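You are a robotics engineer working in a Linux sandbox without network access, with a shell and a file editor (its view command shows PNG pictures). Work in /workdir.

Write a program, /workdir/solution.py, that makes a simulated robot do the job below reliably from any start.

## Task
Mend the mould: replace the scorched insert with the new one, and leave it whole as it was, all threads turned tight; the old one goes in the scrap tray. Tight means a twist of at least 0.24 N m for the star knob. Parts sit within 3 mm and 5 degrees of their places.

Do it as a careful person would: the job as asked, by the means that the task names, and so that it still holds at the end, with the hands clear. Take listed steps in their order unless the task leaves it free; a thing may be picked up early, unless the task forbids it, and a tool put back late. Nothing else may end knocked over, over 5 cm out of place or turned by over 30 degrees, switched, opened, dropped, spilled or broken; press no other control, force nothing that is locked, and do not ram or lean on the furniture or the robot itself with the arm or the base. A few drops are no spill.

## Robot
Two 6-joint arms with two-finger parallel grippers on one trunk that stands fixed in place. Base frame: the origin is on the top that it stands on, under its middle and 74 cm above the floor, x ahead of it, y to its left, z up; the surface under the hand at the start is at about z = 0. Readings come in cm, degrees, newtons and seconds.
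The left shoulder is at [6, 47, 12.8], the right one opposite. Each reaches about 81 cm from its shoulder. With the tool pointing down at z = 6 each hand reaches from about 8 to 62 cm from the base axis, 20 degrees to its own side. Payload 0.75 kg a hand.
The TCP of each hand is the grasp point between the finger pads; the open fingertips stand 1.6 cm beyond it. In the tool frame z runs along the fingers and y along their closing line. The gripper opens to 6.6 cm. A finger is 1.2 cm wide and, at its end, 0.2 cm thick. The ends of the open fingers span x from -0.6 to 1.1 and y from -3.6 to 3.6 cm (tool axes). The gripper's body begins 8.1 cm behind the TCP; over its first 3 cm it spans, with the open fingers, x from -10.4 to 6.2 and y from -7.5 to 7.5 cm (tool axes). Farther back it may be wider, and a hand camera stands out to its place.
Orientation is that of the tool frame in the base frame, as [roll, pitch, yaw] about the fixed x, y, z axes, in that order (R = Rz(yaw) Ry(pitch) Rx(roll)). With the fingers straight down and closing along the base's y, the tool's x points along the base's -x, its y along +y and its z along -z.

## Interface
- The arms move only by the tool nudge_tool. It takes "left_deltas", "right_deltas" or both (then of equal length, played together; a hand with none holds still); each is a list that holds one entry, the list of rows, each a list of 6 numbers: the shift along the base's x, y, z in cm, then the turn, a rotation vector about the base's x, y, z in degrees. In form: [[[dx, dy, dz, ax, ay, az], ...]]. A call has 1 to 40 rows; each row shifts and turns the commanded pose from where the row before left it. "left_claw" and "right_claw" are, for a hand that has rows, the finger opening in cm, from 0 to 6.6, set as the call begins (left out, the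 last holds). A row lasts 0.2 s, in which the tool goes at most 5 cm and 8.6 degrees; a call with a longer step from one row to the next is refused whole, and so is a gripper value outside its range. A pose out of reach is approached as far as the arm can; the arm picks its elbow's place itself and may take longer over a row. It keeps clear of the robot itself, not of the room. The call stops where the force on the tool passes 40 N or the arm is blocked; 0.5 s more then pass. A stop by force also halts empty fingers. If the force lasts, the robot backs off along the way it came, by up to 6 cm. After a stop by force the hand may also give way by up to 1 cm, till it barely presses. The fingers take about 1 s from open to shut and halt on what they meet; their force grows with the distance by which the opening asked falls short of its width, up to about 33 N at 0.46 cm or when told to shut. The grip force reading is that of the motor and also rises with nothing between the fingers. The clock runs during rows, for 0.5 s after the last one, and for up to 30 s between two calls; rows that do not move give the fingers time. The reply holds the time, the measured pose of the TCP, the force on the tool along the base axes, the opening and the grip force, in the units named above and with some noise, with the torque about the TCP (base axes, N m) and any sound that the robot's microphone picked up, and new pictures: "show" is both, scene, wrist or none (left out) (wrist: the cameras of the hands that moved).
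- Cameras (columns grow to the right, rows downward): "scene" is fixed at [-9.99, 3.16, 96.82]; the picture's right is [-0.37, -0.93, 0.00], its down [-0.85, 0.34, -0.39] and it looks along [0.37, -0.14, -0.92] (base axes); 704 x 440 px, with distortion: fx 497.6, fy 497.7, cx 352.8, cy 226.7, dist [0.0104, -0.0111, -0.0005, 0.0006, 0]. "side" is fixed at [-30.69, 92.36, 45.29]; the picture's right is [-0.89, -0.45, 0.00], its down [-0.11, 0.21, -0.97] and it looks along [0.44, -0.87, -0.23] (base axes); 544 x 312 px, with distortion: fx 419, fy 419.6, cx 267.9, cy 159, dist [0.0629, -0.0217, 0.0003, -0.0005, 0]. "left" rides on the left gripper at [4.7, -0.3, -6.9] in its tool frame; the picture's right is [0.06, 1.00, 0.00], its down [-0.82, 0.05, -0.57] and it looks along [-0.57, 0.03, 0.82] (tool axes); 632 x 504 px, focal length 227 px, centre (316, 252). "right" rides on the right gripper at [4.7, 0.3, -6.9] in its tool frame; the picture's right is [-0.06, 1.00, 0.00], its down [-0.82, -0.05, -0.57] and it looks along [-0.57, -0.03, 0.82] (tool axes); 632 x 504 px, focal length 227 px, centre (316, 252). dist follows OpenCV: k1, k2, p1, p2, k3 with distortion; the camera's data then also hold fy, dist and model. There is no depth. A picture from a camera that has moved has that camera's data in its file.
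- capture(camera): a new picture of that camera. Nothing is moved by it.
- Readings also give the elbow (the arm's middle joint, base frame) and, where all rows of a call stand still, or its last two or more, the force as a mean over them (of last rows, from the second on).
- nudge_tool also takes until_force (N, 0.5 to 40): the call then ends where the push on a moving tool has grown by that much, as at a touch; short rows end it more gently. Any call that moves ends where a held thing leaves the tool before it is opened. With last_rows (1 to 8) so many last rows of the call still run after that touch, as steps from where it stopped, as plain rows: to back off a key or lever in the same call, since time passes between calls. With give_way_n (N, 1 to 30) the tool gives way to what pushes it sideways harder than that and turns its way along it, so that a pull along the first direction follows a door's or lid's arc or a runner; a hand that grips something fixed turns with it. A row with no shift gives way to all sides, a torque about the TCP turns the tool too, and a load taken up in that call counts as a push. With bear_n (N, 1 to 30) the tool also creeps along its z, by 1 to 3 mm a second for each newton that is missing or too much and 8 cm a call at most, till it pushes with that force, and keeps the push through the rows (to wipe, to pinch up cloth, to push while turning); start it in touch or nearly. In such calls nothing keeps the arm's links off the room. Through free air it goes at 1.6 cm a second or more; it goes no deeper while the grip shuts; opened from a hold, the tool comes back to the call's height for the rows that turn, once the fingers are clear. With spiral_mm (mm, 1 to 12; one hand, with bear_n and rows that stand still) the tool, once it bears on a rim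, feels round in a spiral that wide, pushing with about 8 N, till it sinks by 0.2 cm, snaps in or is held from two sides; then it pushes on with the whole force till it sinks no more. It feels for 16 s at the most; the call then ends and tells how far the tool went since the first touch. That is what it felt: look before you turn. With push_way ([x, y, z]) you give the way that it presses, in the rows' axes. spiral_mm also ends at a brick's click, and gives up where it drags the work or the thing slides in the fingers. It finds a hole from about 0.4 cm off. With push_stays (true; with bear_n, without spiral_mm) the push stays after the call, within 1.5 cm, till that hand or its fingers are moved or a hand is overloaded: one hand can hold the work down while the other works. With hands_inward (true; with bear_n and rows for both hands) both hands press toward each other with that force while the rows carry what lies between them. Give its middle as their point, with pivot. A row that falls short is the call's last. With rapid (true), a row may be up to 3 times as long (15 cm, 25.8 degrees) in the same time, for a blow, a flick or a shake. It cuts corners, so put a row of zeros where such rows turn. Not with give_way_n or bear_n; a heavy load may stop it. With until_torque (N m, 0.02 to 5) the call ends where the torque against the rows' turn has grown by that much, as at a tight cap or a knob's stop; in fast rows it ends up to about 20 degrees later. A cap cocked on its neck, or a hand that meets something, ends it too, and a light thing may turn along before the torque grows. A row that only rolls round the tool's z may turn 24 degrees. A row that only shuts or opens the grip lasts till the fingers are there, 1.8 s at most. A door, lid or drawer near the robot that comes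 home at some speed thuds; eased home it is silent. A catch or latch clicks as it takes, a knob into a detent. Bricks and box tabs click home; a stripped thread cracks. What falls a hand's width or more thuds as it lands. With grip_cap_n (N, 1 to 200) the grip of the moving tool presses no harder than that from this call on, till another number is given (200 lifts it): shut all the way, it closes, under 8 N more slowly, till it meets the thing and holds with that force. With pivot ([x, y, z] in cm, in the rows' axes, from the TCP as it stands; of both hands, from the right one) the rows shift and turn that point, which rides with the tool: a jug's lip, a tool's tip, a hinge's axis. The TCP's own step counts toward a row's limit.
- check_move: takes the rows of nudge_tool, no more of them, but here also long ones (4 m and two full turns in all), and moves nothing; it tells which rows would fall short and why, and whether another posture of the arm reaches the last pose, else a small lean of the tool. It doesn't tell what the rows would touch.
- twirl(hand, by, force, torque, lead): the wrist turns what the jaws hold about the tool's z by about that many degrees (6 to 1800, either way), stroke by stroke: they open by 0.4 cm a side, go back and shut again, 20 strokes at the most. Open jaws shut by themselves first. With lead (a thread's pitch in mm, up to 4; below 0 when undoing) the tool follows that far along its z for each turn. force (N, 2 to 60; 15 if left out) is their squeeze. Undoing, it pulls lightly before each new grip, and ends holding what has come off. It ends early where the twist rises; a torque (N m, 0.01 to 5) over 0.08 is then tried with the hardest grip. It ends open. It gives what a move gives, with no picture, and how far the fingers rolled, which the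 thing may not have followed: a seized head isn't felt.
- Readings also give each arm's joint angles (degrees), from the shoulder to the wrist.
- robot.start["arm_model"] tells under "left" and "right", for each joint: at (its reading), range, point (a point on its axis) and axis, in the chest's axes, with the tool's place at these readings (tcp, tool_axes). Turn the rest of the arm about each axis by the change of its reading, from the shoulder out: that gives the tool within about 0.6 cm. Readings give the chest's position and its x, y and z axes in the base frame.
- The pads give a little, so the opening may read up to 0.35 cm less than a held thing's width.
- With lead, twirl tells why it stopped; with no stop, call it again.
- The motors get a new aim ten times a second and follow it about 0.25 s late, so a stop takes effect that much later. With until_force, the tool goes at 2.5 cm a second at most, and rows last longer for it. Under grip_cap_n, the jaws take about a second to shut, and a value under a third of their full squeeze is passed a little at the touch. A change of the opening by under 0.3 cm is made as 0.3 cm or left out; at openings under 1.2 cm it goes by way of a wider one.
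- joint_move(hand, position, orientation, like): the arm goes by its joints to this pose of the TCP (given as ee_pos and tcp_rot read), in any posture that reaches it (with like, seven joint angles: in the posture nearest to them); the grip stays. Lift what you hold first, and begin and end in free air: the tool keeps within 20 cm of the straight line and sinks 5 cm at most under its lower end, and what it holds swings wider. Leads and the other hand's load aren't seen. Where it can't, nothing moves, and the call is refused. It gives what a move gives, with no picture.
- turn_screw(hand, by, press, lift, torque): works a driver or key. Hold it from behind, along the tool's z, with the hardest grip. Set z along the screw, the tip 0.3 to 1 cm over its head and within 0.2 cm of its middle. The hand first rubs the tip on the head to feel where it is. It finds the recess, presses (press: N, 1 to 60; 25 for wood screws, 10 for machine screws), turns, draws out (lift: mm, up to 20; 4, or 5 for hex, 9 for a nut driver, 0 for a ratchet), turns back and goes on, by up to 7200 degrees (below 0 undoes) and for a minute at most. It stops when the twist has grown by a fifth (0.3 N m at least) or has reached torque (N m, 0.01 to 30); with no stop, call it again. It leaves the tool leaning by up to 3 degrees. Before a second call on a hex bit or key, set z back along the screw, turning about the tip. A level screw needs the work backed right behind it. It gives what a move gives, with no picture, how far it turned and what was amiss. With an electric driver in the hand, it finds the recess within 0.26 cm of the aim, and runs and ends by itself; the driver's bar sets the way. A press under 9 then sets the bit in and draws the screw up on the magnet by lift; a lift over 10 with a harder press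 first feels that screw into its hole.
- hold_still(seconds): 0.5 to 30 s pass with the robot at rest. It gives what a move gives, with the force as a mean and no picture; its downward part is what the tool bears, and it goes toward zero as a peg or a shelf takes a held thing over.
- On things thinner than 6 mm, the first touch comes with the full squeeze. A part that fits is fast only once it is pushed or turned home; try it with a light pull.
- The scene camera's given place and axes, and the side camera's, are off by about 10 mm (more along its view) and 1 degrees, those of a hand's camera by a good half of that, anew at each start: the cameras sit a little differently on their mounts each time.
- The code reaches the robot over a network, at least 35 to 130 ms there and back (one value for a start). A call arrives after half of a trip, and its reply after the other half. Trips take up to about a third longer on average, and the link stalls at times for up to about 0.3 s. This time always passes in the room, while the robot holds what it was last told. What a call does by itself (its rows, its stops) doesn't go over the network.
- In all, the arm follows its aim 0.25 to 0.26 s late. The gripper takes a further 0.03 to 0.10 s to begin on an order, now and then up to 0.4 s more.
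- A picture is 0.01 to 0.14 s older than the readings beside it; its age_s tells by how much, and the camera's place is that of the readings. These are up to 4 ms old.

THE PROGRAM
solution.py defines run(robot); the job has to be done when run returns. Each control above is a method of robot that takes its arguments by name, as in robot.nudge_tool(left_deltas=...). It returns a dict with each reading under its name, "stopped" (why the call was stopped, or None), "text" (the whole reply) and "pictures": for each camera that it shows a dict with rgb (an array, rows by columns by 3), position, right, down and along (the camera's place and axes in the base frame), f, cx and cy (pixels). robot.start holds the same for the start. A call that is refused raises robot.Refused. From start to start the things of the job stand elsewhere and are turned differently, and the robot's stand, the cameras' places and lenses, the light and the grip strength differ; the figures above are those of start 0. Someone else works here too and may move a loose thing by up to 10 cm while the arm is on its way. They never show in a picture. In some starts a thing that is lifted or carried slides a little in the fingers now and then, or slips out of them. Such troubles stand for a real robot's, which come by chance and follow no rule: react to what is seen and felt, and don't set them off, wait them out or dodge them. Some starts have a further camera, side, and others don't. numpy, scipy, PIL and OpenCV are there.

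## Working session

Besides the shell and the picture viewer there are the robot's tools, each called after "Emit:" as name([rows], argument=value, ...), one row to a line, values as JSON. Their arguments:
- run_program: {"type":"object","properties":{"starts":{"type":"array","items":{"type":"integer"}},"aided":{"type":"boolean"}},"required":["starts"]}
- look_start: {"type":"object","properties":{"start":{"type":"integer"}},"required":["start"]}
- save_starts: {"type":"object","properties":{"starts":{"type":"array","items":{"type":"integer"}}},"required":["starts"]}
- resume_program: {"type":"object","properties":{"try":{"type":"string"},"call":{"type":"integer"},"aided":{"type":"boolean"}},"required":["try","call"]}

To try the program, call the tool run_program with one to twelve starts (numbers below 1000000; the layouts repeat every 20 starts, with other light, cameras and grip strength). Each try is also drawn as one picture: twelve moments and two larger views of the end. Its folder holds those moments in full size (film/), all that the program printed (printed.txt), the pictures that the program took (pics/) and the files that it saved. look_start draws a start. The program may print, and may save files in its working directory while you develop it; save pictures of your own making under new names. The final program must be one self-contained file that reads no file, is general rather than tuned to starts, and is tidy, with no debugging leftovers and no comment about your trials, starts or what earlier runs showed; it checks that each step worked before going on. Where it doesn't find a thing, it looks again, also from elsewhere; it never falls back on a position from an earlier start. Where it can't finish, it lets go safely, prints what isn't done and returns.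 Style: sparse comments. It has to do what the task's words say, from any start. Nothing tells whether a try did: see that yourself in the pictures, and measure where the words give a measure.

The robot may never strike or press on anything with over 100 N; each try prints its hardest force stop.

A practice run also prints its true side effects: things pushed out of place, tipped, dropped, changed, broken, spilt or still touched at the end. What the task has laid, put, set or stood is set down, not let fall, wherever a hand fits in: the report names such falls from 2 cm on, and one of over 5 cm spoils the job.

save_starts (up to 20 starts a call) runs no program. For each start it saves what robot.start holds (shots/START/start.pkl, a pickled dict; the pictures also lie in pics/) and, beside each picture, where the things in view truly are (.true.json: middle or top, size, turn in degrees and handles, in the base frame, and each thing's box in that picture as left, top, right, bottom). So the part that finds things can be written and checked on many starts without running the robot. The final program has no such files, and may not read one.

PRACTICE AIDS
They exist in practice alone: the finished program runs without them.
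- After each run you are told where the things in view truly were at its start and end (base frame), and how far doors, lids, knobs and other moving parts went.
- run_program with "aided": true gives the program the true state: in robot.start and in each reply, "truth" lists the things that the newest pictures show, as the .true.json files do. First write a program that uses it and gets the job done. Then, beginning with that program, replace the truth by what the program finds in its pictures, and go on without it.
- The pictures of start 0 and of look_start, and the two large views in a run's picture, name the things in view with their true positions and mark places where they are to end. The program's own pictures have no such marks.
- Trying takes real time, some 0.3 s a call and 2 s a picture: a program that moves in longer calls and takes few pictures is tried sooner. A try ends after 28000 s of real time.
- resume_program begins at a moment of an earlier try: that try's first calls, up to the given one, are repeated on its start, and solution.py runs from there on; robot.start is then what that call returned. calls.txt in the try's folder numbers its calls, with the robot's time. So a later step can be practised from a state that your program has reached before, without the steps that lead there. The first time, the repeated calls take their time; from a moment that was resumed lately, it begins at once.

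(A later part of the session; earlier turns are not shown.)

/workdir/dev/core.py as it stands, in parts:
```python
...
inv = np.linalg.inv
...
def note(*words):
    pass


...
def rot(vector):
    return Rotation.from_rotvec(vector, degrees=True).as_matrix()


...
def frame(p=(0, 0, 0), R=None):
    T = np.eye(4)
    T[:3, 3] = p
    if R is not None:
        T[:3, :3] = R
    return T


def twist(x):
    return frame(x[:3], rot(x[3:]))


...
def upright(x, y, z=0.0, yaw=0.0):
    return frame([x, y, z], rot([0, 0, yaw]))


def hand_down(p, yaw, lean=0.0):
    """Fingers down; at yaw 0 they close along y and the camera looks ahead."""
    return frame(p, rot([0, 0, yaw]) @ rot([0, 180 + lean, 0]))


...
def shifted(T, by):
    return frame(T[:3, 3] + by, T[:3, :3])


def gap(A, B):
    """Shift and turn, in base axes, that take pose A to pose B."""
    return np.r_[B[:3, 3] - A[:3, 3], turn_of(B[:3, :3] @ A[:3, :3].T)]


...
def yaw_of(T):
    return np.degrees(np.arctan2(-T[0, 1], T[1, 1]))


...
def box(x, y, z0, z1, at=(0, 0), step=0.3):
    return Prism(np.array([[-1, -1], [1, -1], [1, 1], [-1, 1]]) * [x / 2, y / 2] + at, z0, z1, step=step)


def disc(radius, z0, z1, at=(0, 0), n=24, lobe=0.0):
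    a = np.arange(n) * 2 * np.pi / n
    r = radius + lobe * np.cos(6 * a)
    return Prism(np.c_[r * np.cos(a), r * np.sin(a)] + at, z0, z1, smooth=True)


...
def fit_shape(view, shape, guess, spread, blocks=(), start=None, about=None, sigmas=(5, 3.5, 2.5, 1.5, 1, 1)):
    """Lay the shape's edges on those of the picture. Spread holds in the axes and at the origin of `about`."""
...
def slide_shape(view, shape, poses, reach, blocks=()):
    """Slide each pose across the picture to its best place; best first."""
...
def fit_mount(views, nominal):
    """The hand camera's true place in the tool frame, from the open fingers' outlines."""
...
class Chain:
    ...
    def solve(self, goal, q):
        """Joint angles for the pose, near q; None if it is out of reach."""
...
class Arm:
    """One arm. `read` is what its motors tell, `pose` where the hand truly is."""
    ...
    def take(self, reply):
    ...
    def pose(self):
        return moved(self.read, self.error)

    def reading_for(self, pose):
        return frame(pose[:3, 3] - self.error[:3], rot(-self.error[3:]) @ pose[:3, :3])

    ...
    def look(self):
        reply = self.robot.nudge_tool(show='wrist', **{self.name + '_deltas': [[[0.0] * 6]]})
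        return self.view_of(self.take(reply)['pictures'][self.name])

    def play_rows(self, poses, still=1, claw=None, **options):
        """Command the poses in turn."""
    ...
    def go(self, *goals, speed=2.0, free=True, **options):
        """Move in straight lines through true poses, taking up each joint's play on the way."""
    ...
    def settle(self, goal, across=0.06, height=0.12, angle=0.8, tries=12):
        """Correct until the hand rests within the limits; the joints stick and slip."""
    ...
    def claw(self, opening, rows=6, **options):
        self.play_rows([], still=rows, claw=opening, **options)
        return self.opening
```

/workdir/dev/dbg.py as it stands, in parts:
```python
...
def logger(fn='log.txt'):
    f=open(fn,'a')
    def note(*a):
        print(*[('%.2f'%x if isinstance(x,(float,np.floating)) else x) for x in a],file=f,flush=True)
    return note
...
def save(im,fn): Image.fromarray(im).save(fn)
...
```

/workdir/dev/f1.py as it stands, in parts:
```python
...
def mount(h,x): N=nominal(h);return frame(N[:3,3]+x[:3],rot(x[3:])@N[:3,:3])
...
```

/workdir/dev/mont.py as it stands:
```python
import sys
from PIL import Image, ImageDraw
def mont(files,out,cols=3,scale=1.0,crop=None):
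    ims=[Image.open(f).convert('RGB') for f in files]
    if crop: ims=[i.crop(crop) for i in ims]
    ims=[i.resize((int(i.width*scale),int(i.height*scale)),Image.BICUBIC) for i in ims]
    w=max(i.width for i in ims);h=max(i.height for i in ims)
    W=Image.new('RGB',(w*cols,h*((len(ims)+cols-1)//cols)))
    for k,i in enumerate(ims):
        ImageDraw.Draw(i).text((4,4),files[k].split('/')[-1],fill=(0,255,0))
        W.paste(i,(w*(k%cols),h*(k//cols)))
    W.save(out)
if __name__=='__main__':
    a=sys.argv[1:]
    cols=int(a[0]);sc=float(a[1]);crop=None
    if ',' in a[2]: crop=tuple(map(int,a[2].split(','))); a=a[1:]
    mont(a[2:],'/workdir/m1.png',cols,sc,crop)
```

```bash
cd /workdir; cat > dev/exp.py <<'EOF'
import core,dbg,pickle,time,os
from core import *
BOL=[box(9,19,0,2.6)];PL=[box(5.6,18.4,3.8,5.2),disc(1.2,5.2,7.5)]
class Count:
    def __init__(s,robot,n=0): s.r=robot;s.n=n;s.start=robot.start;s.Refused=robot.Refused;s.last=robot.start
    def __getattr__(s,k):
        if k.startswith('__'): raise AttributeError(k)
        f=getattr(s.r,k)
        def g(**kw):
            r=f(**kw);s.n+=1;s.last=r;return r
        return g
    def __getstate__(s): return {'n':s.n}
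class Ex:
    def __init__(s,robot,M):
        s.note=core.note=dbg.logger();s.robot=robot=Count(robot);s.M=M;s.L=Arm(robot,'left');s.R=Arm(robot,'right');s.t0=time.time()
    def check(s,tag):
        n=s.note;s.note=None;pickle.dump(s,open('ck_%s.pkl'%tag,'wb'));s.note=n;n('CHECK',tag,'call',s.robot.n,'real',time.time()-s.t0)
    @staticmethod
    def load(robot,fn):
        s=pickle.load(open(fn,'rb'));s.note=core.note=dbg.logger();s.robot.__init__(robot,s.robot.n);s.t0=time.time();return s
    def calib(s,a):
        a.go(hand_down([22,a.side*33,22],0));a.go(hand_down([14,a.side*28,12],-a.side*40));v=[a.look()];a.claw(5.2);v.append(a.look());a.claw(6.6)
        a.mount,m=fit_mount(v,a.mount);s.note('mount',a.mount[:3,3],m);a.go(hand_down([22,a.side*30,18],0))
    def loc(s,a,shape,first=False,blocks=()):
        v=a.look()
        st=slide_shape(v,shape,[s.M@twist(np.array([0,0,0,0,0,y])) for y in (-4,0,4)],45)[:3] if first else [None]
        f=max((fit_shape(v,shape,s.M,[1,1,1,4,4,4] if first else [.2,.2,.2,.7,.7,.7],blocks,start=t,about=frame(a.pose[:3,3])) for t in st),key=lambda f:f.match)
        true=s.M@inv(f.pose)@a.pose;a.error=gap(a.read,true);s.note('loc',a.name,a.error,f.match,f.count,'pose',a.pose[:3,3]-s.M[:3,3])
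        v.pose=a.pose@a.mount;v.tool=a.pose;return v
    def snap(s,a,v,tag):
        pickle.dump(dict(rgb=v.rgb,pose=v.pose,tool=v.tool,f=v.f,centre=v.centre,opening=v.opening,M=s.M,truth=a.reply.get('truth')),open('v_%s.pkl'%tag,'wb'));dbg.save(v.rgb,'v_%s.png'%tag)
    def truth(s,r,names=('star knob','mould top plate','scorched insert','insert','mould bolster')):
        for t in r.get('truth',[]):
            if t['name'] in names and 'centre' in t: s.note('   T',t['name'],t['centre'],t['yaw'],t['tilt'],t['foot_top_z'],{k:v for k,v in t.items() if k not in('name','centre','yaw','tilt','foot_top_z','size','box')})
    def state(s,a,tag):
        s.note(tag,'pose',a.pose[:3,3]-s.M[:3,3],'yaw',yaw_of(a.pose),'z-axis',np.degrees(a.pose[:2,2]),'w',a.opening,'F',a.force,a.reply[a.name+'_moment'],a.reply[a.name+'_grip_force'],a.reply['stopped'],a.reply['time'])
    def extra(s,r):
        s.note('   '+' | '.join(l for l in r['text'].split('\n') if not l.startswith(('left_','right_','chest','time'))))
    def roll(s,a,by,step=23.5,still=1,**o):
        n=int(abs(by)/step)+1;ax=-a.command[:3,2]
        rows=[[0,0,0]+list(map(float,ax*by/n))]*n+[[0.0]*6]*still
        q=a.q.copy()
        a.take(a.robot.nudge_tool(**{a.name+'_deltas':[rows]},**o))
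        a.command=frame(a.command[:3,3],rot(ax*by)@a.command[:3,:3]);a.aimed=a.aimed+np.r_[0,0,0,0,0,-by]
        return a.reply
    def sync(s,a,T):
        T=a.reading_for(T);r=a.take(a.robot.joint_move(hand=a.name,position=list(map(float,T[:3,3])),orientation=list(map(float,Rotation.from_matrix(T[:3,:3]).as_euler('xyz',degrees=True)))))
        a.command=T;a.aimed=a.chain.solve(T,a.q);s.extra(r);s.note('sync lag',a.q-a.aimed)
EOF
cat > solution.py <<'EOF'
import sys;sys.path.insert(0,'/workdir/dev')
from exp import *
def run(robot):
    c=[t['centre'] for t in robot.start['truth'] if t['name']=='mould top plate'][0]
    E=Ex(robot,upright(c[0],c[1]));M=E.M[:3,3]
    for a in (E.L,E.R): E.calib(a)
    a=E.R;k=M+[0,-7.4,0]
    E.state(a,'free');E.roll(a,180);E.state(a,'roll');E.roll(a,-180);E.state(a,'back')
    E.sync(a,hand_down([22,-28,18],0))
    E.state(a,'free');E.roll(a,180);E.state(a,'roll');E.roll(a,-180);E.state(a,'back')
    a.go(hand_down(k+[0,0,14],60));E.loc(a,BOL+PL,True)
    a.go(hand_down(k+[0,0,10.5],0));E.loc(a,BOL+PL)
    a.claw(4.4)
    a.settle(hand_down(k+[0,0,7.6],0));E.loc(a,BOL+PL);E.state(a,'before grip')
    E.roll(a,-60)
    E.check('grip')
    for i in range(14):
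        a.claw(0,rows=1,grip_cap_n=20);E.state(a,'grip')
        E.roll(a,240);E.state(a,'turned');E.extra(a.reply)
        if i>=8:
            z=a.pose[2,3];c=a.command;a.play_rows([shifted(c,[0,0,2.5])],still=2);E.state(a,'pull')
            a.look();E.truth(a.reply,('star knob','mould bolster'))
            if a.pose[2,3]>z+0.6: break
            a.play_rows([c])
        a.claw(4.4,rows=1);E.roll(a,-240);E.state(a,'back')
        a.play_rows([shifted(a.command,[0,0,0.083])],still=0)
        if i%3==2: a.look();E.truth(a.reply,('star knob',))
    E.check('off')
EOF
```

```text
(no output)
```

Emit:
run_program(starts=[0], aided=true)

```text
start 0: the program ran to its end; ended at 155 s after 86 calls; force stops 0; side effects: mould knob1 is still touched; picture: runs/007_start0/film.png
truly, at the start (base frame, cm): insert middle [14.7, -15.0, 1.2], turned 101.0 degrees; mould top plate middle [21.0, -1.0, 5.6], turned -90.0 degrees; star knob middle [21.0, 6.4, 6.3], turned -90.0 degrees; star knob middle [21.0, -8.4, 6.3], turned -90.0 degrees; scrap tray top [25.6, -27.3, 0.4], turned -100.0 degrees; leaflet middle [46.4, -2.2, 13.3], turned -102.0 degrees; mould bolster middle [21.0, -1.0, 3.1], turned -90.0 degrees; stock jar middle [56.8, -44.0, 5.5], turned 130.0 degrees; stock jar middle [58.0, -54.0, 5.5], turned 90.0 degrees; scrap tray middle [25.6, -27.3, 1.4], turned -100.0 degrees
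truly, at the end (base frame, cm): insert middle [14.7, -15.0, 1.2], turned 101.0 degrees; mould top plate middle [21.0, -1.1, 5.6], turned -90.0 degrees; star knob middle [21.0, 6.3, 6.3], turned -90.0 degrees; star knob middle [20.1, -8.7, 8.6], turned 114.0 degrees; scrap tray top [25.6, -27.3, 0.4], turned -100.0 degrees; mould bolster middle [21.0, -1.1, 3.1], turned -90.0 degrees; scrap tray middle [25.6, -27.3, 1.4], turned -100.0 degrees; leaflet middle [46.4, -2.2, 13.3], turned -102.0 degrees; stock box middle [56.5, 49.6, 7.5], turned -92.0 degrees; stock box middle [56.5, 50.0, 2.5], turned -85.0 degrees
```

```bash
cd /workdir; cat runs/007_start0/log.txt | cut -c1-220
```

```text
mount [ 5.46 -0.32 -7.85] 0.53
mount [ 3.89  0.11 -6.62] 0.53
free pose [  0.91 -29.05  17.69] yaw -0.00 z-axis [-0.  -0.4] w 6.60 F [-4.4 -2.9 -2.9] [0.17, -0.07, 0.01] 0.10 None 28.00
roll pose [  1.07 -29.14  17.81] yaw 179.33 z-axis [-1.91 -0.98] w 6.60 F [-3.5 -3.6 -3.3] [0.1, -0.14, -0.03] 0.10 None 30.40
back pose [  1.26 -28.87  17.78] yaw -0.19 z-axis [-0.7 -0.9] w 6.60 F [3.  3.7 2.2] [-0.13, 0.14, 0.01] 0.00 None 32.90
   
sync lag [-0.09 -0.07  0.75 -0.14  0.26 -0.07]
free pose [  0.79 -27.38  17.65] yaw 0.01 z-axis [-0.5 -0.8] w 6.60 F [-3.1 -4.6 -2.8] [-0.13, 0.11, 0.01] 0.10 None 33.70
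roll pose [  0.88 -27.19  17.67] yaw 179.81 z-axis [-0.6 -0.5] w 6.60 F [-0.9 -0.8 -1.5] [-0.12, 0.0, 0.01] 0.10 None 36.20
back pose [  0.92 -27.17  17.69] yaw 0.40 z-axis [-0.5 -0.5] w 6.60 F [-0.9 -1.  -0.4] [0.03, -0.1, 0.0] 0.00 None 38.60
loc right [ 0.22 -0.17  0.26 -0.66  2.17  1.53] 0.37 307 pose [ 0.64 -7.56 13.07]
loc right [ 0.35 -0.24  0.32 -0.13  3.34  1.64] 0.56 222 pose [ 0.13 -7.49 10.75]
settle right [-0.13  0.1  -3.13 -0.83 -1.44 -0.24]
settle right [-0.08 -0.04  0.59  0.86 -0.23 -0.25]
settle right [-0.05  0.01  0.6   0.49 -0.04  0.25]
settle right [ 0.09  0.08  0.54  0.68 -0.14  0.05]
settle right [ 0.09  0.03 -0.01  0.07  0.06 -0.05]
settle right [-0.02  0.02  0.03 -0.03 -0.24 -0.05]
loc right [ 0.17 -0.3   0.2  -0.01  3.21  1.54] 0.30 197 pose [-0.15 -7.48  7.41]
before grip pose [-0.15 -7.48  7.41] yaw -0.06 z-axis [-0.11  0.15] w 4.40 F [-2.21 -5.01  0.14] [0.12, 0.02, -0.05] 0.00 None 54.70
CHECK grip call 31 real 39.08
grip pose [ 0.09 -7.37  7.39] yaw -59.95 z-axis [0.16 0.51] w 3.08 F [ 0.57 -0.98  0.36] [-0.06, 0.13, -0.01] 19.30 None 57.70
turned pose [ 0.13 -7.43  7.48] yaw 179.44 z-axis [0.19 0.22] w 3.04 F [-0.6 -6.5 -0.7] [0.4, 0.02, -0.03] 17.00 None 60.70
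   right joints allow a turn about the tool's z of: [280.0, -60.0]
back pose [ 0.   -7.42  7.43] yaw -60.02 z-axis [0.1  0.01] w 4.44 F [-1.5 -4.4  0.8] [-0.04, 0.05, 0.06] 0.00 None 65.20
grip pose [ 0.01 -7.33  7.43] yaw -60.03 z-axis [0.22 0.2 ] w 3.12 F [-0.54 -2.85  0.71] [0.19, -0.04, 0.03] 18.80 None 67.40
turned pose [ 0.33 -7.4   7.42] yaw 179.44 z-axis [0.29 0.22] w 3.04 F [ 1.6  0.5 -0.1] [0.05, -0.05, -0.03] 18.20 None 70.50
   right joints allow a turn about the tool's z of: [280.0, -60.0]
back pose [-0.07 -7.31  7.39] yaw -59.72 z-axis [0.1  0.03] w 4.40 F [-0.1 -2.8 -1. ] [0.18, -0.05, 0.04] 0.10 None 74.50
grip pose [ 0.01 -7.29  7.39] yaw -59.83 z-axis [0.22 0.21] w 3.20 F [0.46 0.2  0.16] [0.26, -0.09, 0.0] 19.20 None 76.70
turned pose [ 0.33 -7.39  7.41] yaw 179.34 z-axis [0.39 0.11] w 3.08 F [ 2.4 -0.3  0.2] [0.06, 0.0, -0.05] 17.60 None 79.70
   right joints allow a turn about the tool's z of: [280.0, -60.0]
back pose [ 0.02 -7.35  7.35] yaw -59.93 z-axis [-0.04  0.05] w 4.40 F [ 0.3 -1.7 -0.4] [0.12, -0.08, 0.03] 0.00 None 83.80
   T star knob [21.0, 6.4, 6.3] -90.00 0 [5.2, 7.5] {}
   T star knob [21.0, -8.4, 6.6] -102.00 0 [5.4, 7.7] {}
grip pose [ 0.06 -7.36  7.36] yaw -59.92 z-axis [ 0.01 -0.03] w 3.20 F [ 0.39 -1.16 -0.19] [-0.09, 0.05, 0.0] 18.40 None 86.90
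turned pose [ 0.15 -7.42  7.42] yaw 179.54 z-axis [ 0.09 -0.08] w 3.20 F [1.  1.2 0.7] [-0.06, 0.03, -0.04] 18.10 None 89.90
   right joints allow a turn about the tool's z of: [280.0, -60.0]
back pose [-0.01 -7.32  7.42] yaw -59.72 z-axis [ 0.01 -0.02] w 4.40 F [0.2 1.8 1.2] [-0.1, 0.08, 0.0] 0.10 None 93.90
grip pose [ 0.04 -7.33  7.4 ] yaw -60.02 z-axis [0.1  0.01] w 3.04 F [ 0.21 -0.84 -0.44] [0.08, -0.02, -0.01] 18.30 None 96.20
turned pose [ 0.14 -7.43  7.4 ] yaw 179.54 z-axis [ 0.09 -0.18] w 3.00 F [1.  2.4 4.6] [-0.04, -0.02, -0.04] 17.70 None 99.30
   right joints allow a turn about the tool's z of: [280.0, -60.0]
back pose [-0.01 -7.42  7.42] yaw -59.71 z-axis [-0.06 -0.29] w 4.40 F [-0.9 -2.4  0.5] [0.01, 0.01, 0.02] 0.00 None 103.30
grip pose [ 0.09 -7.43  7.41] yaw -59.91 z-axis [-0.06 -0.3 ] w 3.12 F [-0.67 -2.28 -0.39] [0.16, -0.3, 0.03] 19.20 None 105.60
turned pose [ 0.14 -7.38  7.35] yaw 179.74 z-axis [ 0.09 -0.16] w 2.88 F [2.  1.  1.3] [0.09, 0.05, -0.05] 19.40 None 109.10
   right joints allow a turn about the tool's z of: [280.0, -60.0]
back pose [-0.05 -7.41  7.38] yaw -59.71 z-axis [-0.09 -0.43] w 4.40 F [0.6 1.9 0.1] [-0.14, -0.01, 0.02] 0.00 None 113.30
   T star knob [21.0, 6.4, 6.3] -90.00 0 [5.2, 7.5] {}
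   T star knob [21.0, -8.4, 6.8] -112.00 0 [5.7, 8.0] {}
grip pose [ 0.06 -7.38  7.37] yaw -59.81 z-axis [ 0.03 -0.25] w 3.08 F [ 0.88  1.16 -0.5 ] [0.14, 0.02, 0.01] 19.00 None 116.60
turned pose [ 0.18 -7.41  7.35] yaw 179.64 z-axis [-0.01 -0.17] w 3.04 F [ 0.7 -3.4 -2. ] [0.66, -0.24, 0.03] 19.10 None 119.60
   right joints allow a turn about the tool's z of: [280.0, -60.0]
back pose [-0.01 -7.49  7.37] yaw -59.61 z-axis [-0.27 -0.53] w 4.44 F [-0.5 -2.4 -2. ] [0.14, -0.05, 0.04] 0.00 None 124.10
grip pose [ 0.07 -7.5   7.4 ] yaw -59.80 z-axis [-0.08 -0.66] w 3.12 F [ 0.95 -0.34 -1.67] [0.02, 0.1, 0.05] 19.60 None 126.30
turned pose [-0.04 -7.43  7.36] yaw 179.54 z-axis [-0.21 -0.47] w 3.08 F [-2.2 -4.1  0.6] [0.62, -0.14, -0.01] 19.20 None 129.30
   right joints allow a turn about the tool's z of: [280.0, -60.0]
back pose [-0.09 -7.41  7.38] yaw -59.61 z-axis [-0.27 -0.53] w 4.36 F [-0.6 -1.2 -2. ] [0.15, -0.06, 0.06] 0.10 None 133.40
grip pose [ 0.03 -7.42  7.41] yaw -60.01 z-axis [-0.1  -0.45] w 2.96 F [ 1.3   2.43 -0.68] [-0.18, 0.12, -0.06] 19.70 None 135.80
turned pose [ 0.08 -7.45  7.42] yaw 179.64 z-axis [-0.01 -0.47] w 2.92 F [-0.7 -2.6 -2. ] [0.58, -0.01, -0.02] 17.80 None 138.80
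   right joints allow a turn about the tool's z of: [280.0, -60.0]
pull pose [-0.4  -7.93  7.95] yaw -179.90 z-axis [-1.11 -3.05] w 2.88 F [ -2.3   -2.92 -27.03] [0.08, 0.0, 0.0] 19.00 None 140.60
   T star knob [20.9, 5.8, 6.4] -92.00 1 [5.2, 7.6] {}
   T star knob [20.5, -9.0, 7.5] -112.00 1 [6.3, 8.6] {}
   T mould bolster [20.7, -1.6, 3.3] -92.00 1 [0.0, 6.5] {}
back pose [-0.03 -7.39  7.55] yaw -59.81 z-axis [-0.23 -0.4 ] w 4.36 F [ 0.6  4.2 -0.5] [0.01, 0.04, 0.04] 0.00 None 146.50
   T star knob [21.0, 5.9, 6.3] -91.00 0 [5.2, 7.5] {}
   T star knob [20.8, -8.9, 7.1] -112.00 0 [5.9, 8.2] {}
grip pose [-0.47 -7.41  7.52] yaw -59.91 z-axis [-0.53 -0.69] w 2.92 F [-1.06  2.22  0.28] [-0.15, 0.2, -0.02] 19.40 None 149.80
turned pose [ 0.76 -7.46  7.73] yaw 179.24 z-axis [ 0.69 -0.  ] w 2.84 F [ 0.9 -0.4 -0.1] [0.02, 0.02, 0.06] 19.40 None 152.80
   right joints allow a turn about the tool's z of: [280.0, -60.0]
pull pose [-0.04 -7.66  8.93] yaw 179.95 z-axis [-0.41 -1.75] w 2.84 F [ 0.11 -0.24 -4.36] [0.14, -0.12, 0.03] 19.60 None 154.00
   T star knob [21.0, 6.3, 6.3] -90.00 0 [5.2, 7.5] {}
   T star knob [20.1, -8.7, 8.6] 114.00 4 [7.2, 9.9] {}
   T mould bolster [21.0, -1.1, 3.1] -90.00 0 [0.0, 6.1] {}
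CHECK off call 86 real 137.76
```

```bash
cd /workdir; ls runs/007_start0/pics | grep png | tr '\n' ' '; tail -3 runs/007_start0/calls.txt; python3 dev/mont.py 2 1.3 $(ls runs/007_start0/pics/*right.png | tail -8 | sed -n '2p;3p;7p;8p')
```

```text
000_left.png 000_right.png 000_scene.png 000_side.png 004_left.png 006_left.png 013_right.png 016_right.png 028_right.png 030_right.png 039_right.png 061_right.png 081_right.png 099_right.png 105_right.png 109_right.png 84 152.8 s nudge_tool
85 154.0 s nudge_tool
86 154.8 s nudge_tool
```

View /workdir/m1.png

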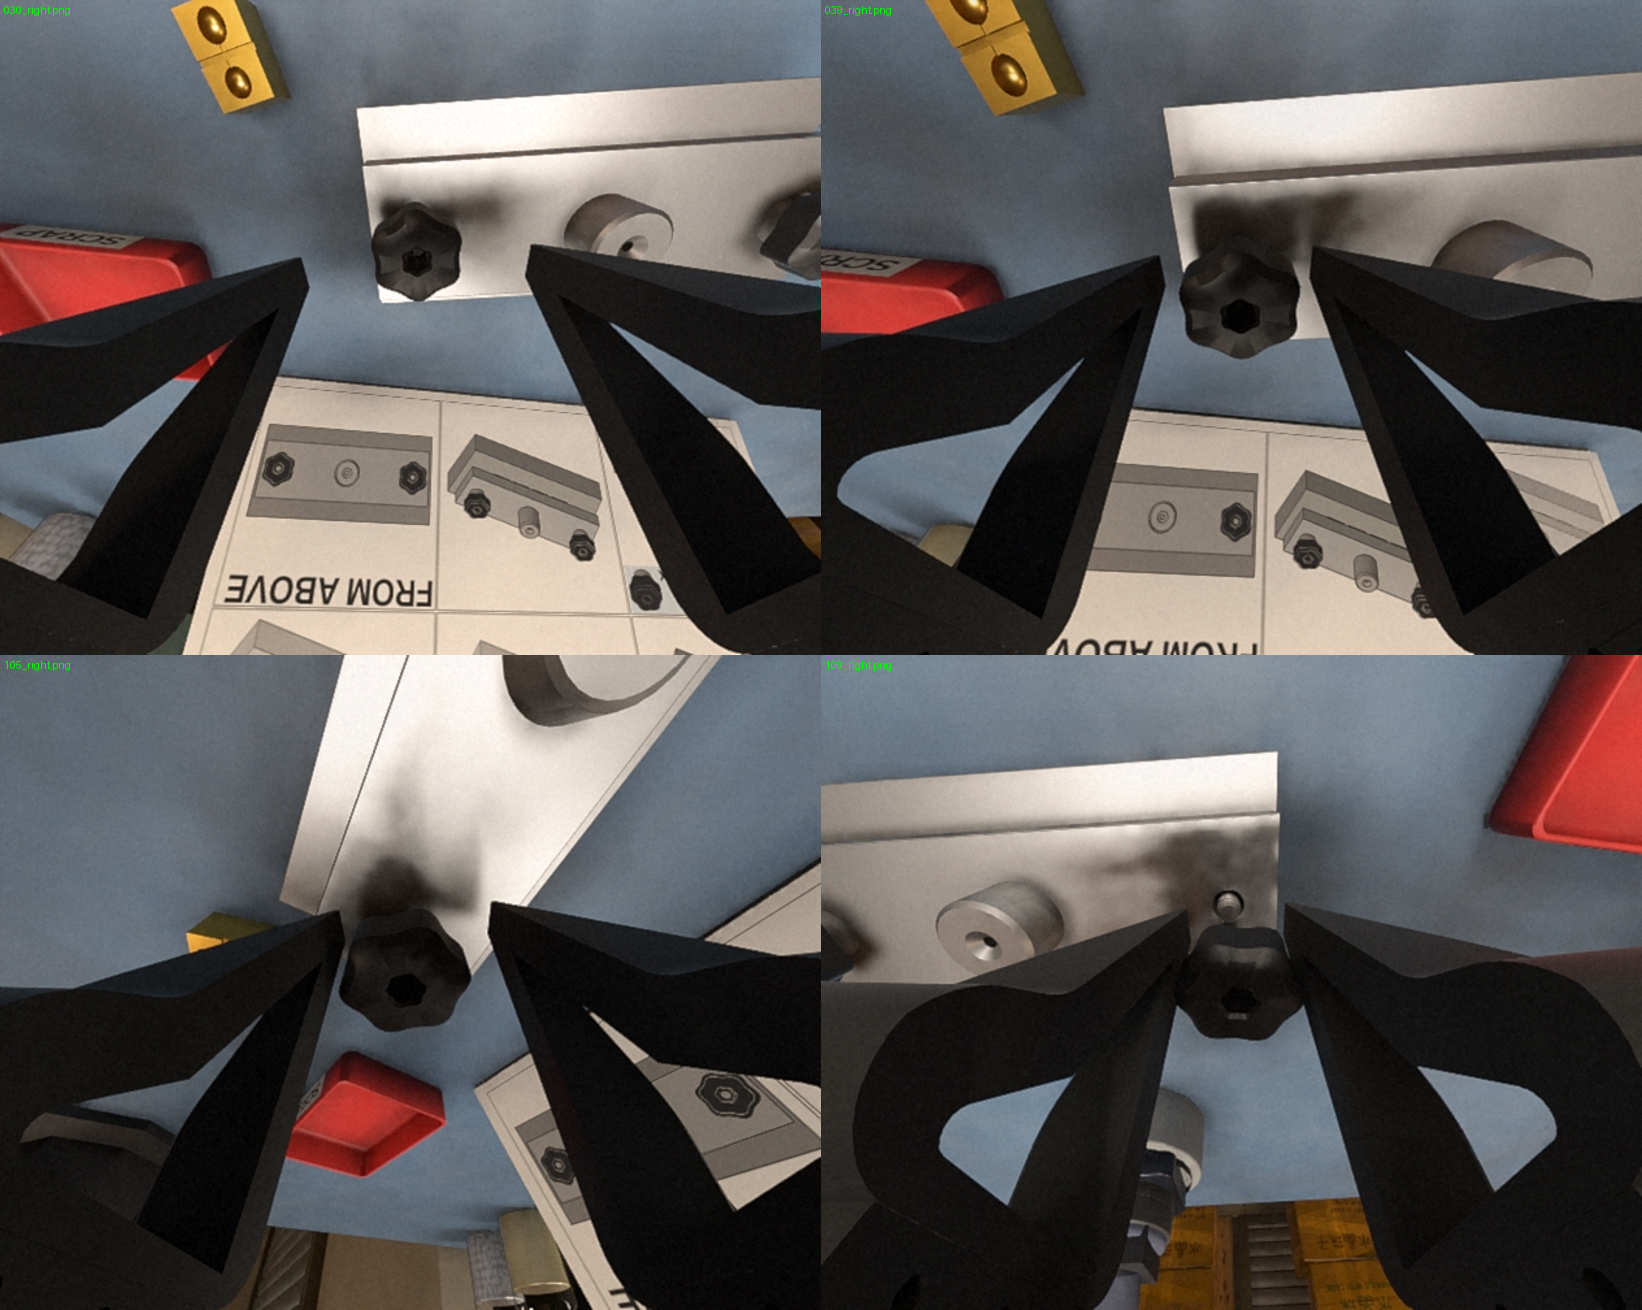

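```bash
cd /workdir; cat > solution.py <<'EOF'
import sys;sys.path.insert(0,'/workdir/dev')
from exp import *
def down(E,a,step,n,limit):
    for i in range(n):
        a.play_rows([shifted(a.command,[0,0,-step])],still=2);E.state(a,'down %.2f'%(a.command[2,3]-a.read[2,3]))
        if a.force[2]>limit: break
def run(robot):
    E=Ex.load(robot,'/workdir/runs/007_start0/ck_off.pkl');M=E.M[:3,3]
    E.note(list(robot.start.keys()))
    a=E.R;k=M+[0,-7.4,0]
    a.go(hand_down(k+[0,0,12],180));v=E.loc(a,BOL+PL);E.snap(a,v,'knob_up');E.truth(a.reply)
    p=np.array([12,-24,0])
    a.go(hand_down(p+[0,0,10],0));a.go(hand_down(p+[0,0,3],0));a.settle(hand_down(p+[0,0,2.8],0),.2,.2);E.snap(a,a.look(),'knob_over');E.truth(a.reply,('star knob',))
    down(E,a,.2,20,22);a.look();E.truth(a.reply,('star knob',))
    for i in range(6):
        a.play_rows([shifted(a.command,[0,0,.2])],still=2);E.state(a,'up %.2f'%(a.command[2,3]-a.read[2,3]))
        if a.force[2]<4: break
    a.claw(5);E.state(a,'open');a.go(hand_down(p+[0,0,6],0));E.snap(a,a.look(),'knob_table');E.truth(a.reply,('star knob',))
    a.go(hand_down([18,-30,18],0))
    a=E.L;k=M+[0,7.4,0]
    E.sync(a,hand_down([22,28,18],0))
    a.go(hand_down(k+[0,0,14],0));E.loc(a,BOL+PL,True)
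    a.go(hand_down(k+[0,0,10.5],-60));E.loc(a,BOL+PL)
    a.claw(4.4)
    a.settle(hand_down(k+[0,0,7.7],-60));E.loc(a,BOL+PL);E.state(a,'before grip')
    E.roll(a,-120);E.extra(a.reply)
    for i in range(12):
        a.claw(0,rows=1,grip_cap_n=20);E.state(a,'grip')
        E.roll(a,240);E.state(a,'turned')
        if i>=8:
            z=a.pose[2,3];c=a.command
            for j in range(12):
                a.play_rows([shifted(a.command,[0,0,.25])],still=2);E.state(a,'pull %.2f'%(a.command[2,3]-a.read[2,3]))
                if a.pose[2,3]>z+0.5 or a.force[2]<-12: break
            a.look();E.truth(a.reply,('star knob','mould bolster'))
            if a.pose[2,3]>z+0.5: break
            a.play_rows([c])
        a.claw(4.4,rows=1);E.roll(a,-240)
        a.play_rows([shifted(a.command,[0,0,0.083])],still=0)
    a.go(hand_down(k+[0,0,12],60));v=E.loc(a,BOL+PL);E.snap(a,v,'knobL_up');E.truth(a.reply)
    p=np.array([14,20,0])
    a.go(hand_down(p+[0,0,10],0));a.go(hand_down(p+[0,0,3],0));a.settle(hand_down(p+[0,0,2.8],0),.2,.2)
    down(E,a,.25,20,7);a.claw(5);E.state(a,'open');a.go(hand_down(p+[0,0,6],0));E.snap(a,a.look(),'knobL_table');E.truth(a.reply,('star knob',))
    a.go(hand_down([18,30,18],0))
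    E.check('knobsoff')
EOF
```

```text
(no output)
```

Emit:
resume_program(try="007_start0", call=86, aided=true)

```text
start 0: the program ran to its end; ended at 346 s after 124 calls; force stops 0; side effects: none; picture: runs/008_start0/film.png
truly, at the start (base frame, cm): insert middle [14.7, -15.0, 1.2], turned 101.0 degrees; mould top plate middle [21.0, -1.0, 5.6], turned -90.0 degrees; star knob middle [21.0, 6.4, 6.3], turned -90.0 degrees; star knob middle [21.0, -8.4, 6.3], turned -90.0 degrees; scrap tray top [25.6, -27.3, 0.4], turned -100.0 degrees; leaflet middle [46.4, -2.2, 13.3], turned -102.0 degrees; mould bolster middle [21.0, -1.0, 3.1], turned -90.0 degrees; stock jar middle [56.8, -44.0, 5.5], turned 130.0 degrees; stock jar middle [58.0, -54.0, 5.5], turned 90.0 degrees; scrap tray middle [25.6, -27.3, 1.4], turned -100.0 degrees
truly, at the end (base frame, cm): insert middle [14.7, -15.0, 1.2], turned 101.0 degrees; mould top plate middle [21.0, -1.0, 5.6], turned -90.0 degrees; star knob middle [14.1, 20.1, 1.2], turned 82.0 degrees; star knob middle [14.5, 2.7, 1.4], turned 48.0 degrees; mould bolster middle [21.0, -1.0, 3.1], turned -90.0 degrees; scrap tray middle [25.6, -27.3, 1.4], turned -100.0 degrees; leaflet middle [46.4, -2.2, 13.3], turned -102.0 degrees; stock box middle [56.5, 49.6, 7.5], turned -92.0 degrees
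```

```bash
cd /workdir; cat runs/008_start0/log.txt | cut -c1-200
```

```text
['stopped', 'text', 'time', 'left_ee_pos', 'left_tcp_rot', 'left_contact_force', 'left_mean force', 'left_moment', 'left_gripper_width', 'left_grip_force', 'left_joint angles', 'left_elbow', 'right_ee
loc right [ 0.17 -0.23  0.24  0.03  2.    1.67] 0.41 256 pose [-0.03 -7.48 11.77]
   T insert [14.7, -15.0, 1.2] 101.00 0 [0.0, 2.4] {}
   T mould top plate [21.0, -1.1, 5.6] -90.00 0 [3.8, 7.5] {}
   T star knob [21.0, 6.3, 6.3] -90.00 0 [5.2, 7.5] {}
   T star knob [20.1, -8.6, 11.3] 114.00 4 [10.0, 12.6] {}
   T mould bolster [21.0, -1.1, 3.1] -90.00 0 [0.0, 6.1] {}
settle right [ -5.04  -9.59  -8.48  -2.1   -0.2  108.9 ]
settle right [ -4.94  -9.62  -8.45  -2.45   0.24 108.2 ]
settle right [ -4.89  -9.63  -8.45  -2.45   0.23 108.1 ]
settle right [ -4.8   -9.54  -8.39  -2.36   0.3  108.  ]
settle right [ -4.67  -9.52  -8.31  -2.9    0.59 107.31]
settle right [ -4.58  -9.49  -8.33  -2.88   0.74 107.1 ]
settle right [ -4.59  -9.45  -8.38  -2.98   0.66 107.01]
settle right [ -4.53  -9.46  -8.34  -2.98   0.66 106.91]
settle right [ -4.44  -9.47  -8.35  -2.98   0.65 106.81]
settle right [ -4.34  -9.44  -8.37  -3.32   1.23 106.11]
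settle right [ -4.2   -9.48  -8.37  -3.33   1.22 105.81]
settle right [ -4.16  -9.49  -8.38  -3.33   1.21 105.71]
settle right [ -4.02  -9.53  -8.39  -3.41   1.28 105.41]
   T star knob [21.0, 6.3, 6.3] -90.00 0 [5.2, 7.5] {}
   T star knob [15.7, -15.3, 10.7] -172.00 6 [9.4, 12.1] {}
down 3.00 pose [ -4.97 -13.42  11.2 ] yaw -105.49 z-axis [2.97 1.12] w 2.84 F [0.71 2.33 0.17] [-0.1, 0.1, -0.1] 19.60 None 173.20
down 2.81 pose [ -4.95 -13.31  11.19] yaw -105.41 z-axis [3.05 1.42] w 2.84 F [0.91 3.67 1.34] [-0.12, 0.09, -0.06] 19.30 None 174.40
down 2.75 pose [ -4.96 -13.37  11.05] yaw -105.41 z-axis [3.05 1.42] w 2.84 F [1.17 3.72 1.53] [-0.14, 0.09, -0.07] 19.60 None 175.60
down 2.66 pose [ -4.99 -13.36  10.94] yaw -105.43 z-axis [3.1  1.61] w 2.84 F [0.95 3.18 1.39] [-0.18, 0.1, -0.07] 20.00 None 176.80
down 2.49 pose [ -4.96 -13.29  10.91] yaw -105.35 z-axis [3.18 1.91] w 2.84 F [0.36 1.95 2.32] [-0.14, 0.09, -0.07] 19.50 None 178.10
down 2.49 pose [ -4.96 -13.33  10.71] yaw -105.36 z-axis [3.2  2.01] w 2.84 F [0.45 1.59 2.6 ] [-0.16, 0.05, -0.06] 19.10 None 179.30
down 2.36 pose [ -4.95 -13.3   10.64] yaw -105.37 z-axis [3.23 2.1 ] w 2.84 F [-0.1  1.3  2.8] [-0.17, 0.05, -0.07] 19.70 None 180.50
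down 2.34 pose [ -4.96 -13.26  10.46] yaw -105.27 z-axis [3.23 2.11] w 2.84 F [0.47 0.64 2.71] [-0.12, 0.09, -0.08] 19.90 None 181.70
down 2.42 pose [ -4.93 -13.23  10.18] yaw -105.27 z-axis [3.23 2.11] w 2.84 F [0.09 0.6  3.03] [-0.16, 0.1, -0.08] 19.60 None 182.90
down 2.38 pose [ -4.95 -13.3   10.02] yaw -105.17 z-axis [3.22 2.12] w 2.84 F [0.7  0.63 2.95] [-0.16, 0.08, -0.09] 19.30 None 184.20
down 2.32 pose [ -4.94 -13.24   9.88] yaw -105.18 z-axis [3.25 2.22] w 2.84 F [0.41 0.76 3.27] [-0.12, 0.11, -0.07] 19.20 None 185.40
down 2.36 pose [ -4.95 -13.29   9.64] yaw -105.17 z-axis [3.22 2.12] w 2.84 F [0.06 0.82 2.49] [-0.15, 0.07, -0.06] 19.50 None 186.60
down 2.32 pose [ -4.92 -13.23   9.48] yaw -105.07 z-axis [3.22 2.13] w 2.84 F [0.47 0.57 2.76] [-0.16, 0.08, -0.08] 19.40 None 187.80
down 2.36 pose [ -4.97 -13.32   9.24] yaw -105.07 z-axis [3.22 2.13] w 2.84 F [0.6  0.79 2.84] [-0.17, 0.08, -0.06] 19.30 None 189.00
down 2.34 pose [ -4.97 -13.29   9.06] yaw -104.97 z-axis [3.22 2.14] w 2.84 F [0.23 0.91 3.18] [-0.15, 0.1, -0.07] 19.60 None 190.20
down 2.28 pose [ -4.98 -13.35   8.92] yaw -104.98 z-axis [3.24 2.23] w 2.84 F [0.47 1.   2.84] [-0.16, 0.07, -0.05] 19.00 None 191.50
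down 2.27 pose [ -4.98 -13.28   8.73] yaw -104.87 z-axis [3.21 2.15] w 2.84 F [0.65 0.8  2.67] [-0.11, 0.07, 0.0] 19.00 None 192.70
down 2.30 pose [ -4.98 -13.35   8.5 ] yaw -104.87 z-axis [3.21 2.15] w 2.84 F [0.11 0.94 3.05] [-0.16, 0.07, -0.06] 19.20 None 193.90
down 2.32 pose [ -4.98 -13.36   8.28] yaw -104.87 z-axis [3.21 2.15] w 2.84 F [0.72 0.87 2.53] [-0.18, 0.08, -0.02] 19.60 None 195.10
down 2.30 pose [ -5.   -13.31   8.1 ] yaw -104.87 z-axis [3.21 2.15] w 2.84 F [0.1  0.7  2.91] [-0.15, 0.11, -0.03] 20.10 None 196.30
   T star knob [21.0, 6.3, 6.3] -90.00 0 [5.2, 7.5] {}
   T star knob [15.7, -15.2, 7.6] -171.00 7 [6.2, 9.0] {}
up 2.55 pose [ -5.01 -13.34   8.05] yaw -104.86 z-axis [3.19 2.05] w 2.84 F [-0.14 -0.82  1.14] [0.01, 0.04, -0.01] 19.70 None 198.40
open pose [ -5.01 -13.49   8.04] yaw -104.83 z-axis [3.18 1.64] w 5.04 F [-0.48 -2.05  0.77] [0.0, 0.01, 0.02] 0.10 None 200.60
   T star knob [21.0, 6.3, 6.3] -90.00 0 [5.2, 7.5] {}
   T star knob [14.5, 2.7, 1.4] 48.00 59 [-1.1, 3.8] {}
   
sync lag [-0.49 -0.15  0.81  0.07  0.19 -0.2 ]
loc left [-0.19  0.14  0.02 -0.44  0.63  1.82] 0.50 369 pose [-0.32  7.49 11.86]
loc left [-0.18  0.11  0.07 -0.6   0.88  1.93] 0.40 350 pose [ 0.06  7.22 10.57]
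settle left [-0.06  0.16 -2.67  0.26 -0.27 -0.33]
settle left [ 0.03  0.02 -0.13  0.2   0.04  0.07]
settle left [ 0.04 -0.    0.    0.11 -0.01  0.07]
loc left [-0.15  0.15  0.05 -0.61  0.9   2.03] 0.39 284 pose [-0.01  7.45  7.67]
before grip pose [-0.01  7.45  7.67] yaw -59.97 z-axis [-0.08 -0.04] w 4.40 F [-0.55  1.87  2.55] [0.1, 0.06, 0.02] 0.10 None 217.20
   left joints allow a turn about the tool's z of: [60.0, -280.0]
grip pose [0.04 7.42 7.51] yaw -179.97 z-axis [0.01 0.07] w 3.24 F [-0.02 -0.37  3.  ] [0.18, 0.04, 0.05] 17.80 None 220.70
turned pose [-0.01  7.43  7.54] yaw 59.62 z-axis [0.15 0.15] w 3.24 F [-0.5  2.5  0.6] [-0.09, 0.11, -0.06] 18.30 None 223.70
grip pose [-0.05  7.42  7.46] yaw -179.97 z-axis [-0.09  0.27] w 3.12 F [-1.26  2.38  0.02] [0.03, 0.03, 0.06] 19.20 None 230.40
turned pose [0.01 7.46 7.5 ] yaw 59.42 z-axis [-0.01  0.48] w 3.08 F [-1.3  2.4  3.2] [-0.04, 0.02, -0.09] 18.70 None 233.50
grip pose [0.01 7.44 7.46] yaw -179.87 z-axis [0.01 0.37] w 3.08 F [-0.73  1.62  0.  ] [0.06, 0.02, 0.03] 18.80 None 239.70
turned pose [-0.02  7.36  7.51] yaw 59.52 z-axis [-0.11  0.3 ] w 3.04 F [0.  2.4 0.4] [-0.15, -0.06, -0.12] 17.50 None 242.80
grip pose [-0.02  7.4   7.5 ] yaw -179.77 z-axis [-0.2   0.47] w 3.20 F [-0.7   1.86 -0.57] [-0.08, 0.01, 0.04] 19.10 None 249.10
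turned pose [0.05 7.45 7.54] yaw 59.42 z-axis [-0.09  0.53] w 3.20 F [0.7 1.6 3.9] [0.03, 0.11, -0.06] 18.10 None 252.10
grip pose [-0.05  7.43  7.41] yaw -179.87 z-axis [-0.2   0.57] w 3.16 F [-0.39  0.97 -1.52] [-0.1, 0.12, 0.0] 20.00 None 258.40
turned pose [-0.    7.44  7.44] yaw 59.33 z-axis [-0.13  0.66] w 3.12 F [ 0.8 -2.7  1.4] [0.18, 0.2, -0.05] 17.60 None 261.40
grip pose [-0.05  7.46  7.46] yaw 179.83 z-axis [-0.09  0.67] w 3.04 F [ 0.84 -2.43  1.29] [-0.15, 0.09, 0.02] 19.00 None 268.60
turned pose [0.03 7.44 7.52] yaw 59.43 z-axis [-0.13  0.66] w 3.00 F [1.2 0.8 1.8] [-0.01, 0.05, -0.04] 17.80 None 271.70
grip pose [-0.04  7.42  7.51] yaw 179.83 z-axis [-0.19  0.67] w 3.20 F [ 1.31 -3.52  1.9 ] [0.32, 0.11, 0.02] 19.00 None 277.90
turned pose [0.03 7.45 7.59] yaw 59.53 z-axis [-0.17  0.8 ] w 3.20 F [ 1.1 -0.3  0.8] [0.06, 0.12, -0.07] 18.60 None 280.90
grip pose [-0.01  7.43  7.58] yaw -179.97 z-axis [-0.29  0.67] w 3.20 F [ 0.41 -2.05  0.52] [0.34, 0.13, 0.02] 19.40 None 287.00
turned pose [0.01 7.43 7.62] yaw 59.73 z-axis [-0.09  0.75] w 3.20 F [ 0.2 -1.   0. ] [0.02, 0.2, -0.04] 18.90 None 290.00
grip pose [-0.05  7.43  7.62] yaw -179.87 z-axis [-0.2   0.67] w 3.00 F [ 1.03 -4.1   2.49] [0.21, 0.11, 0.0] 18.80 None 296.20
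turned pose [-0.    7.48  7.66] yaw 59.63 z-axis [-0.12  0.89] w 2.92 F [ 1.3 -1.5 -0.5] [0.08, 0.18, -0.06] 17.80 None 299.30
pull 1.16 pose [-0.    7.48  7.66] yaw 59.73 z-axis [-0.12  0.89] w 2.92 F [ 0.42 -0.36 -3.67] [-0.18, -0.06, -0.02] 16.90 None 300.50
pull 1.40 pose [-0.    7.48  7.67] yaw 59.73 z-axis [-0.12  0.89] w 2.92 F [ 0.69 -0.68 -8.67] [-0.22, -0.06, -0.05] 17.40 None 301.70
pull 1.66 pose [-0.03  7.52  7.66] yaw 59.73 z-axis [-0.24  1.08] w 2.92 F [  0.62  -2.85 -12.83] [-0.22, -0.1, -0.07] 17.30 None 302.90
   T star knob [21.0, 6.4, 7.1] -98.00 0 [5.9, 8.2] {}
   T star knob [14.5, 2.7, 1.4] 48.00 59 [-1.1, 3.8] {}
   T mould bolster [21.0, -1.0, 3.1] -90.00 0 [0.0, 6.1] {}
grip pose [-0.01  7.48  7.6 ] yaw -179.97 z-axis [-0.19  0.77] w 3.08 F [ 0.18 -0.82 -0.86] [0.05, 0.02, 0.02] 19.20 None 311.90
turned pose [-0.04  7.45  7.69] yaw 59.83 z-axis [-0.21  0.94] w 3.08 F [ 1.3 -4.  -0.8] [0.1, 0.09, 0.02] 18.80 None 314.90
pull 1.20 pose [-0.04  7.45  7.7 ] yaw 59.83 z-axis [-0.16  1.03] w 3.08 F [ 0.6  -1.02 -1.89] [-0.24, 0.01, 0.0] 19.70 None 316.20
pull 1.36 pose [-0.04  7.46  7.79] yaw 59.83 z-axis [-0.16  1.03] w 3.08 F [ 1.18 -1.23 -3.63] [-0.26, -0.03, 0.04] 19.30 None 317.40
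pull 1.54 pose [-0.12  7.59  7.86] yaw 59.84 z-axis [-0.44  1.54] w 3.08 F [-1.24  2.89 -3.34] [-0.14, -0.11, 0.0] 19.20 None 318.60
pull 1.61 pose [-0.13  7.59  8.04] yaw 59.84 z-axis [-0.53  1.59] w 3.08 F [-0.82  2.44 -3.38] [-0.15, -0.11, -0.03] 19.60 None 319.80
pull 1.65 pose [-0.11  7.57  8.25] yaw 59.84 z-axis [-0.56  1.73] w 3.08 F [-0.77  2.07 -3.07] [-0.15, -0.12, 0.0] 19.00 None 321.00
   T star knob [20.9, 6.5, 7.8] 142.00 3 [6.5, 9.0] {}
   T star knob [14.5, 2.7, 1.4] 48.00 59 [-1.1, 3.8] {}
   T mould bolster [21.0, -1.0, 3.1] -90.00 0 [0.0, 6.1] {}
loc left [-0.15  0.07  0.03 -0.3   0.61  1.7 ] 0.48 390 pose [-0.05  7.45 11.81]
   T insert [14.7, -15.0, 1.2] 101.00 0 [0.0, 2.4] {}
   T mould top plate [21.0, -1.0, 5.6] -90.00 0 [3.8, 7.5] {}
   T star knob [21.0, 6.4, 11.3] 93.00 1 [10.2, 12.5] {}
   T star knob [14.5, 2.7, 1.4] 48.00 59 [-1.1, 3.8] {}
   T mould bolster [21.0, -1.0, 3.1] -90.00 0 [0.0, 6.1] {}
settle left [-0.08 -0.06 -0.04 -0.29 -0.1   0.5 ]
down -0.03 pose [-6.95 21.11  2.52] yaw -0.50 z-axis [-0.1   0.39] w 3.08 F [-0.31 -0.84  3.56] [0.18, 0.05, -0.01] 19.60 None 333.10
down -0.08 pose [-6.95 21.09  2.32] yaw -0.50 z-axis [-0.1   0.39] w 3.08 F [ 0.18 -0.62  3.48] [0.13, 0.03, 0.01] 19.70 None 334.30
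down -0.10 pose [-6.95 21.1   2.09] yaw -0.50 z-axis [-0.1   0.29] w 3.08 F [-0.27 -0.77  3.01] [0.16, 0.01, -0.03] 19.60 None 335.60
down -0.09 pose [-6.94 21.11  1.83] yaw -0.50 z-axis [-0.1   0.29] w 3.08 F [ 0.06 -0.45  3.32] [0.14, 0.03, -0.01] 19.20 None 336.80
down -0.14 pose [-6.94 21.11  1.63] yaw -0.50 z-axis [-0.1   0.29] w 3.08 F [-0.76  0.75 11.49] [-0.01, 0.03, -0.05] 19.50 None 338.00
open pose [-6.91 21.69  1.7 ] yaw -0.61 z-axis [-0.28  1.69] w 4.76 F [-1.26 11.56 14.17] [-0.07, 0.05, -0.05] 0.00 None 340.90
   T star knob [14.1, 20.1, 1.2] 82.00 0 [0.0, 2.3] {}
   T star knob [14.5, 2.7, 1.4] 48.00 59 [-1.1, 3.8] {}
CHECK knobsoff call 210 real 175.46
```

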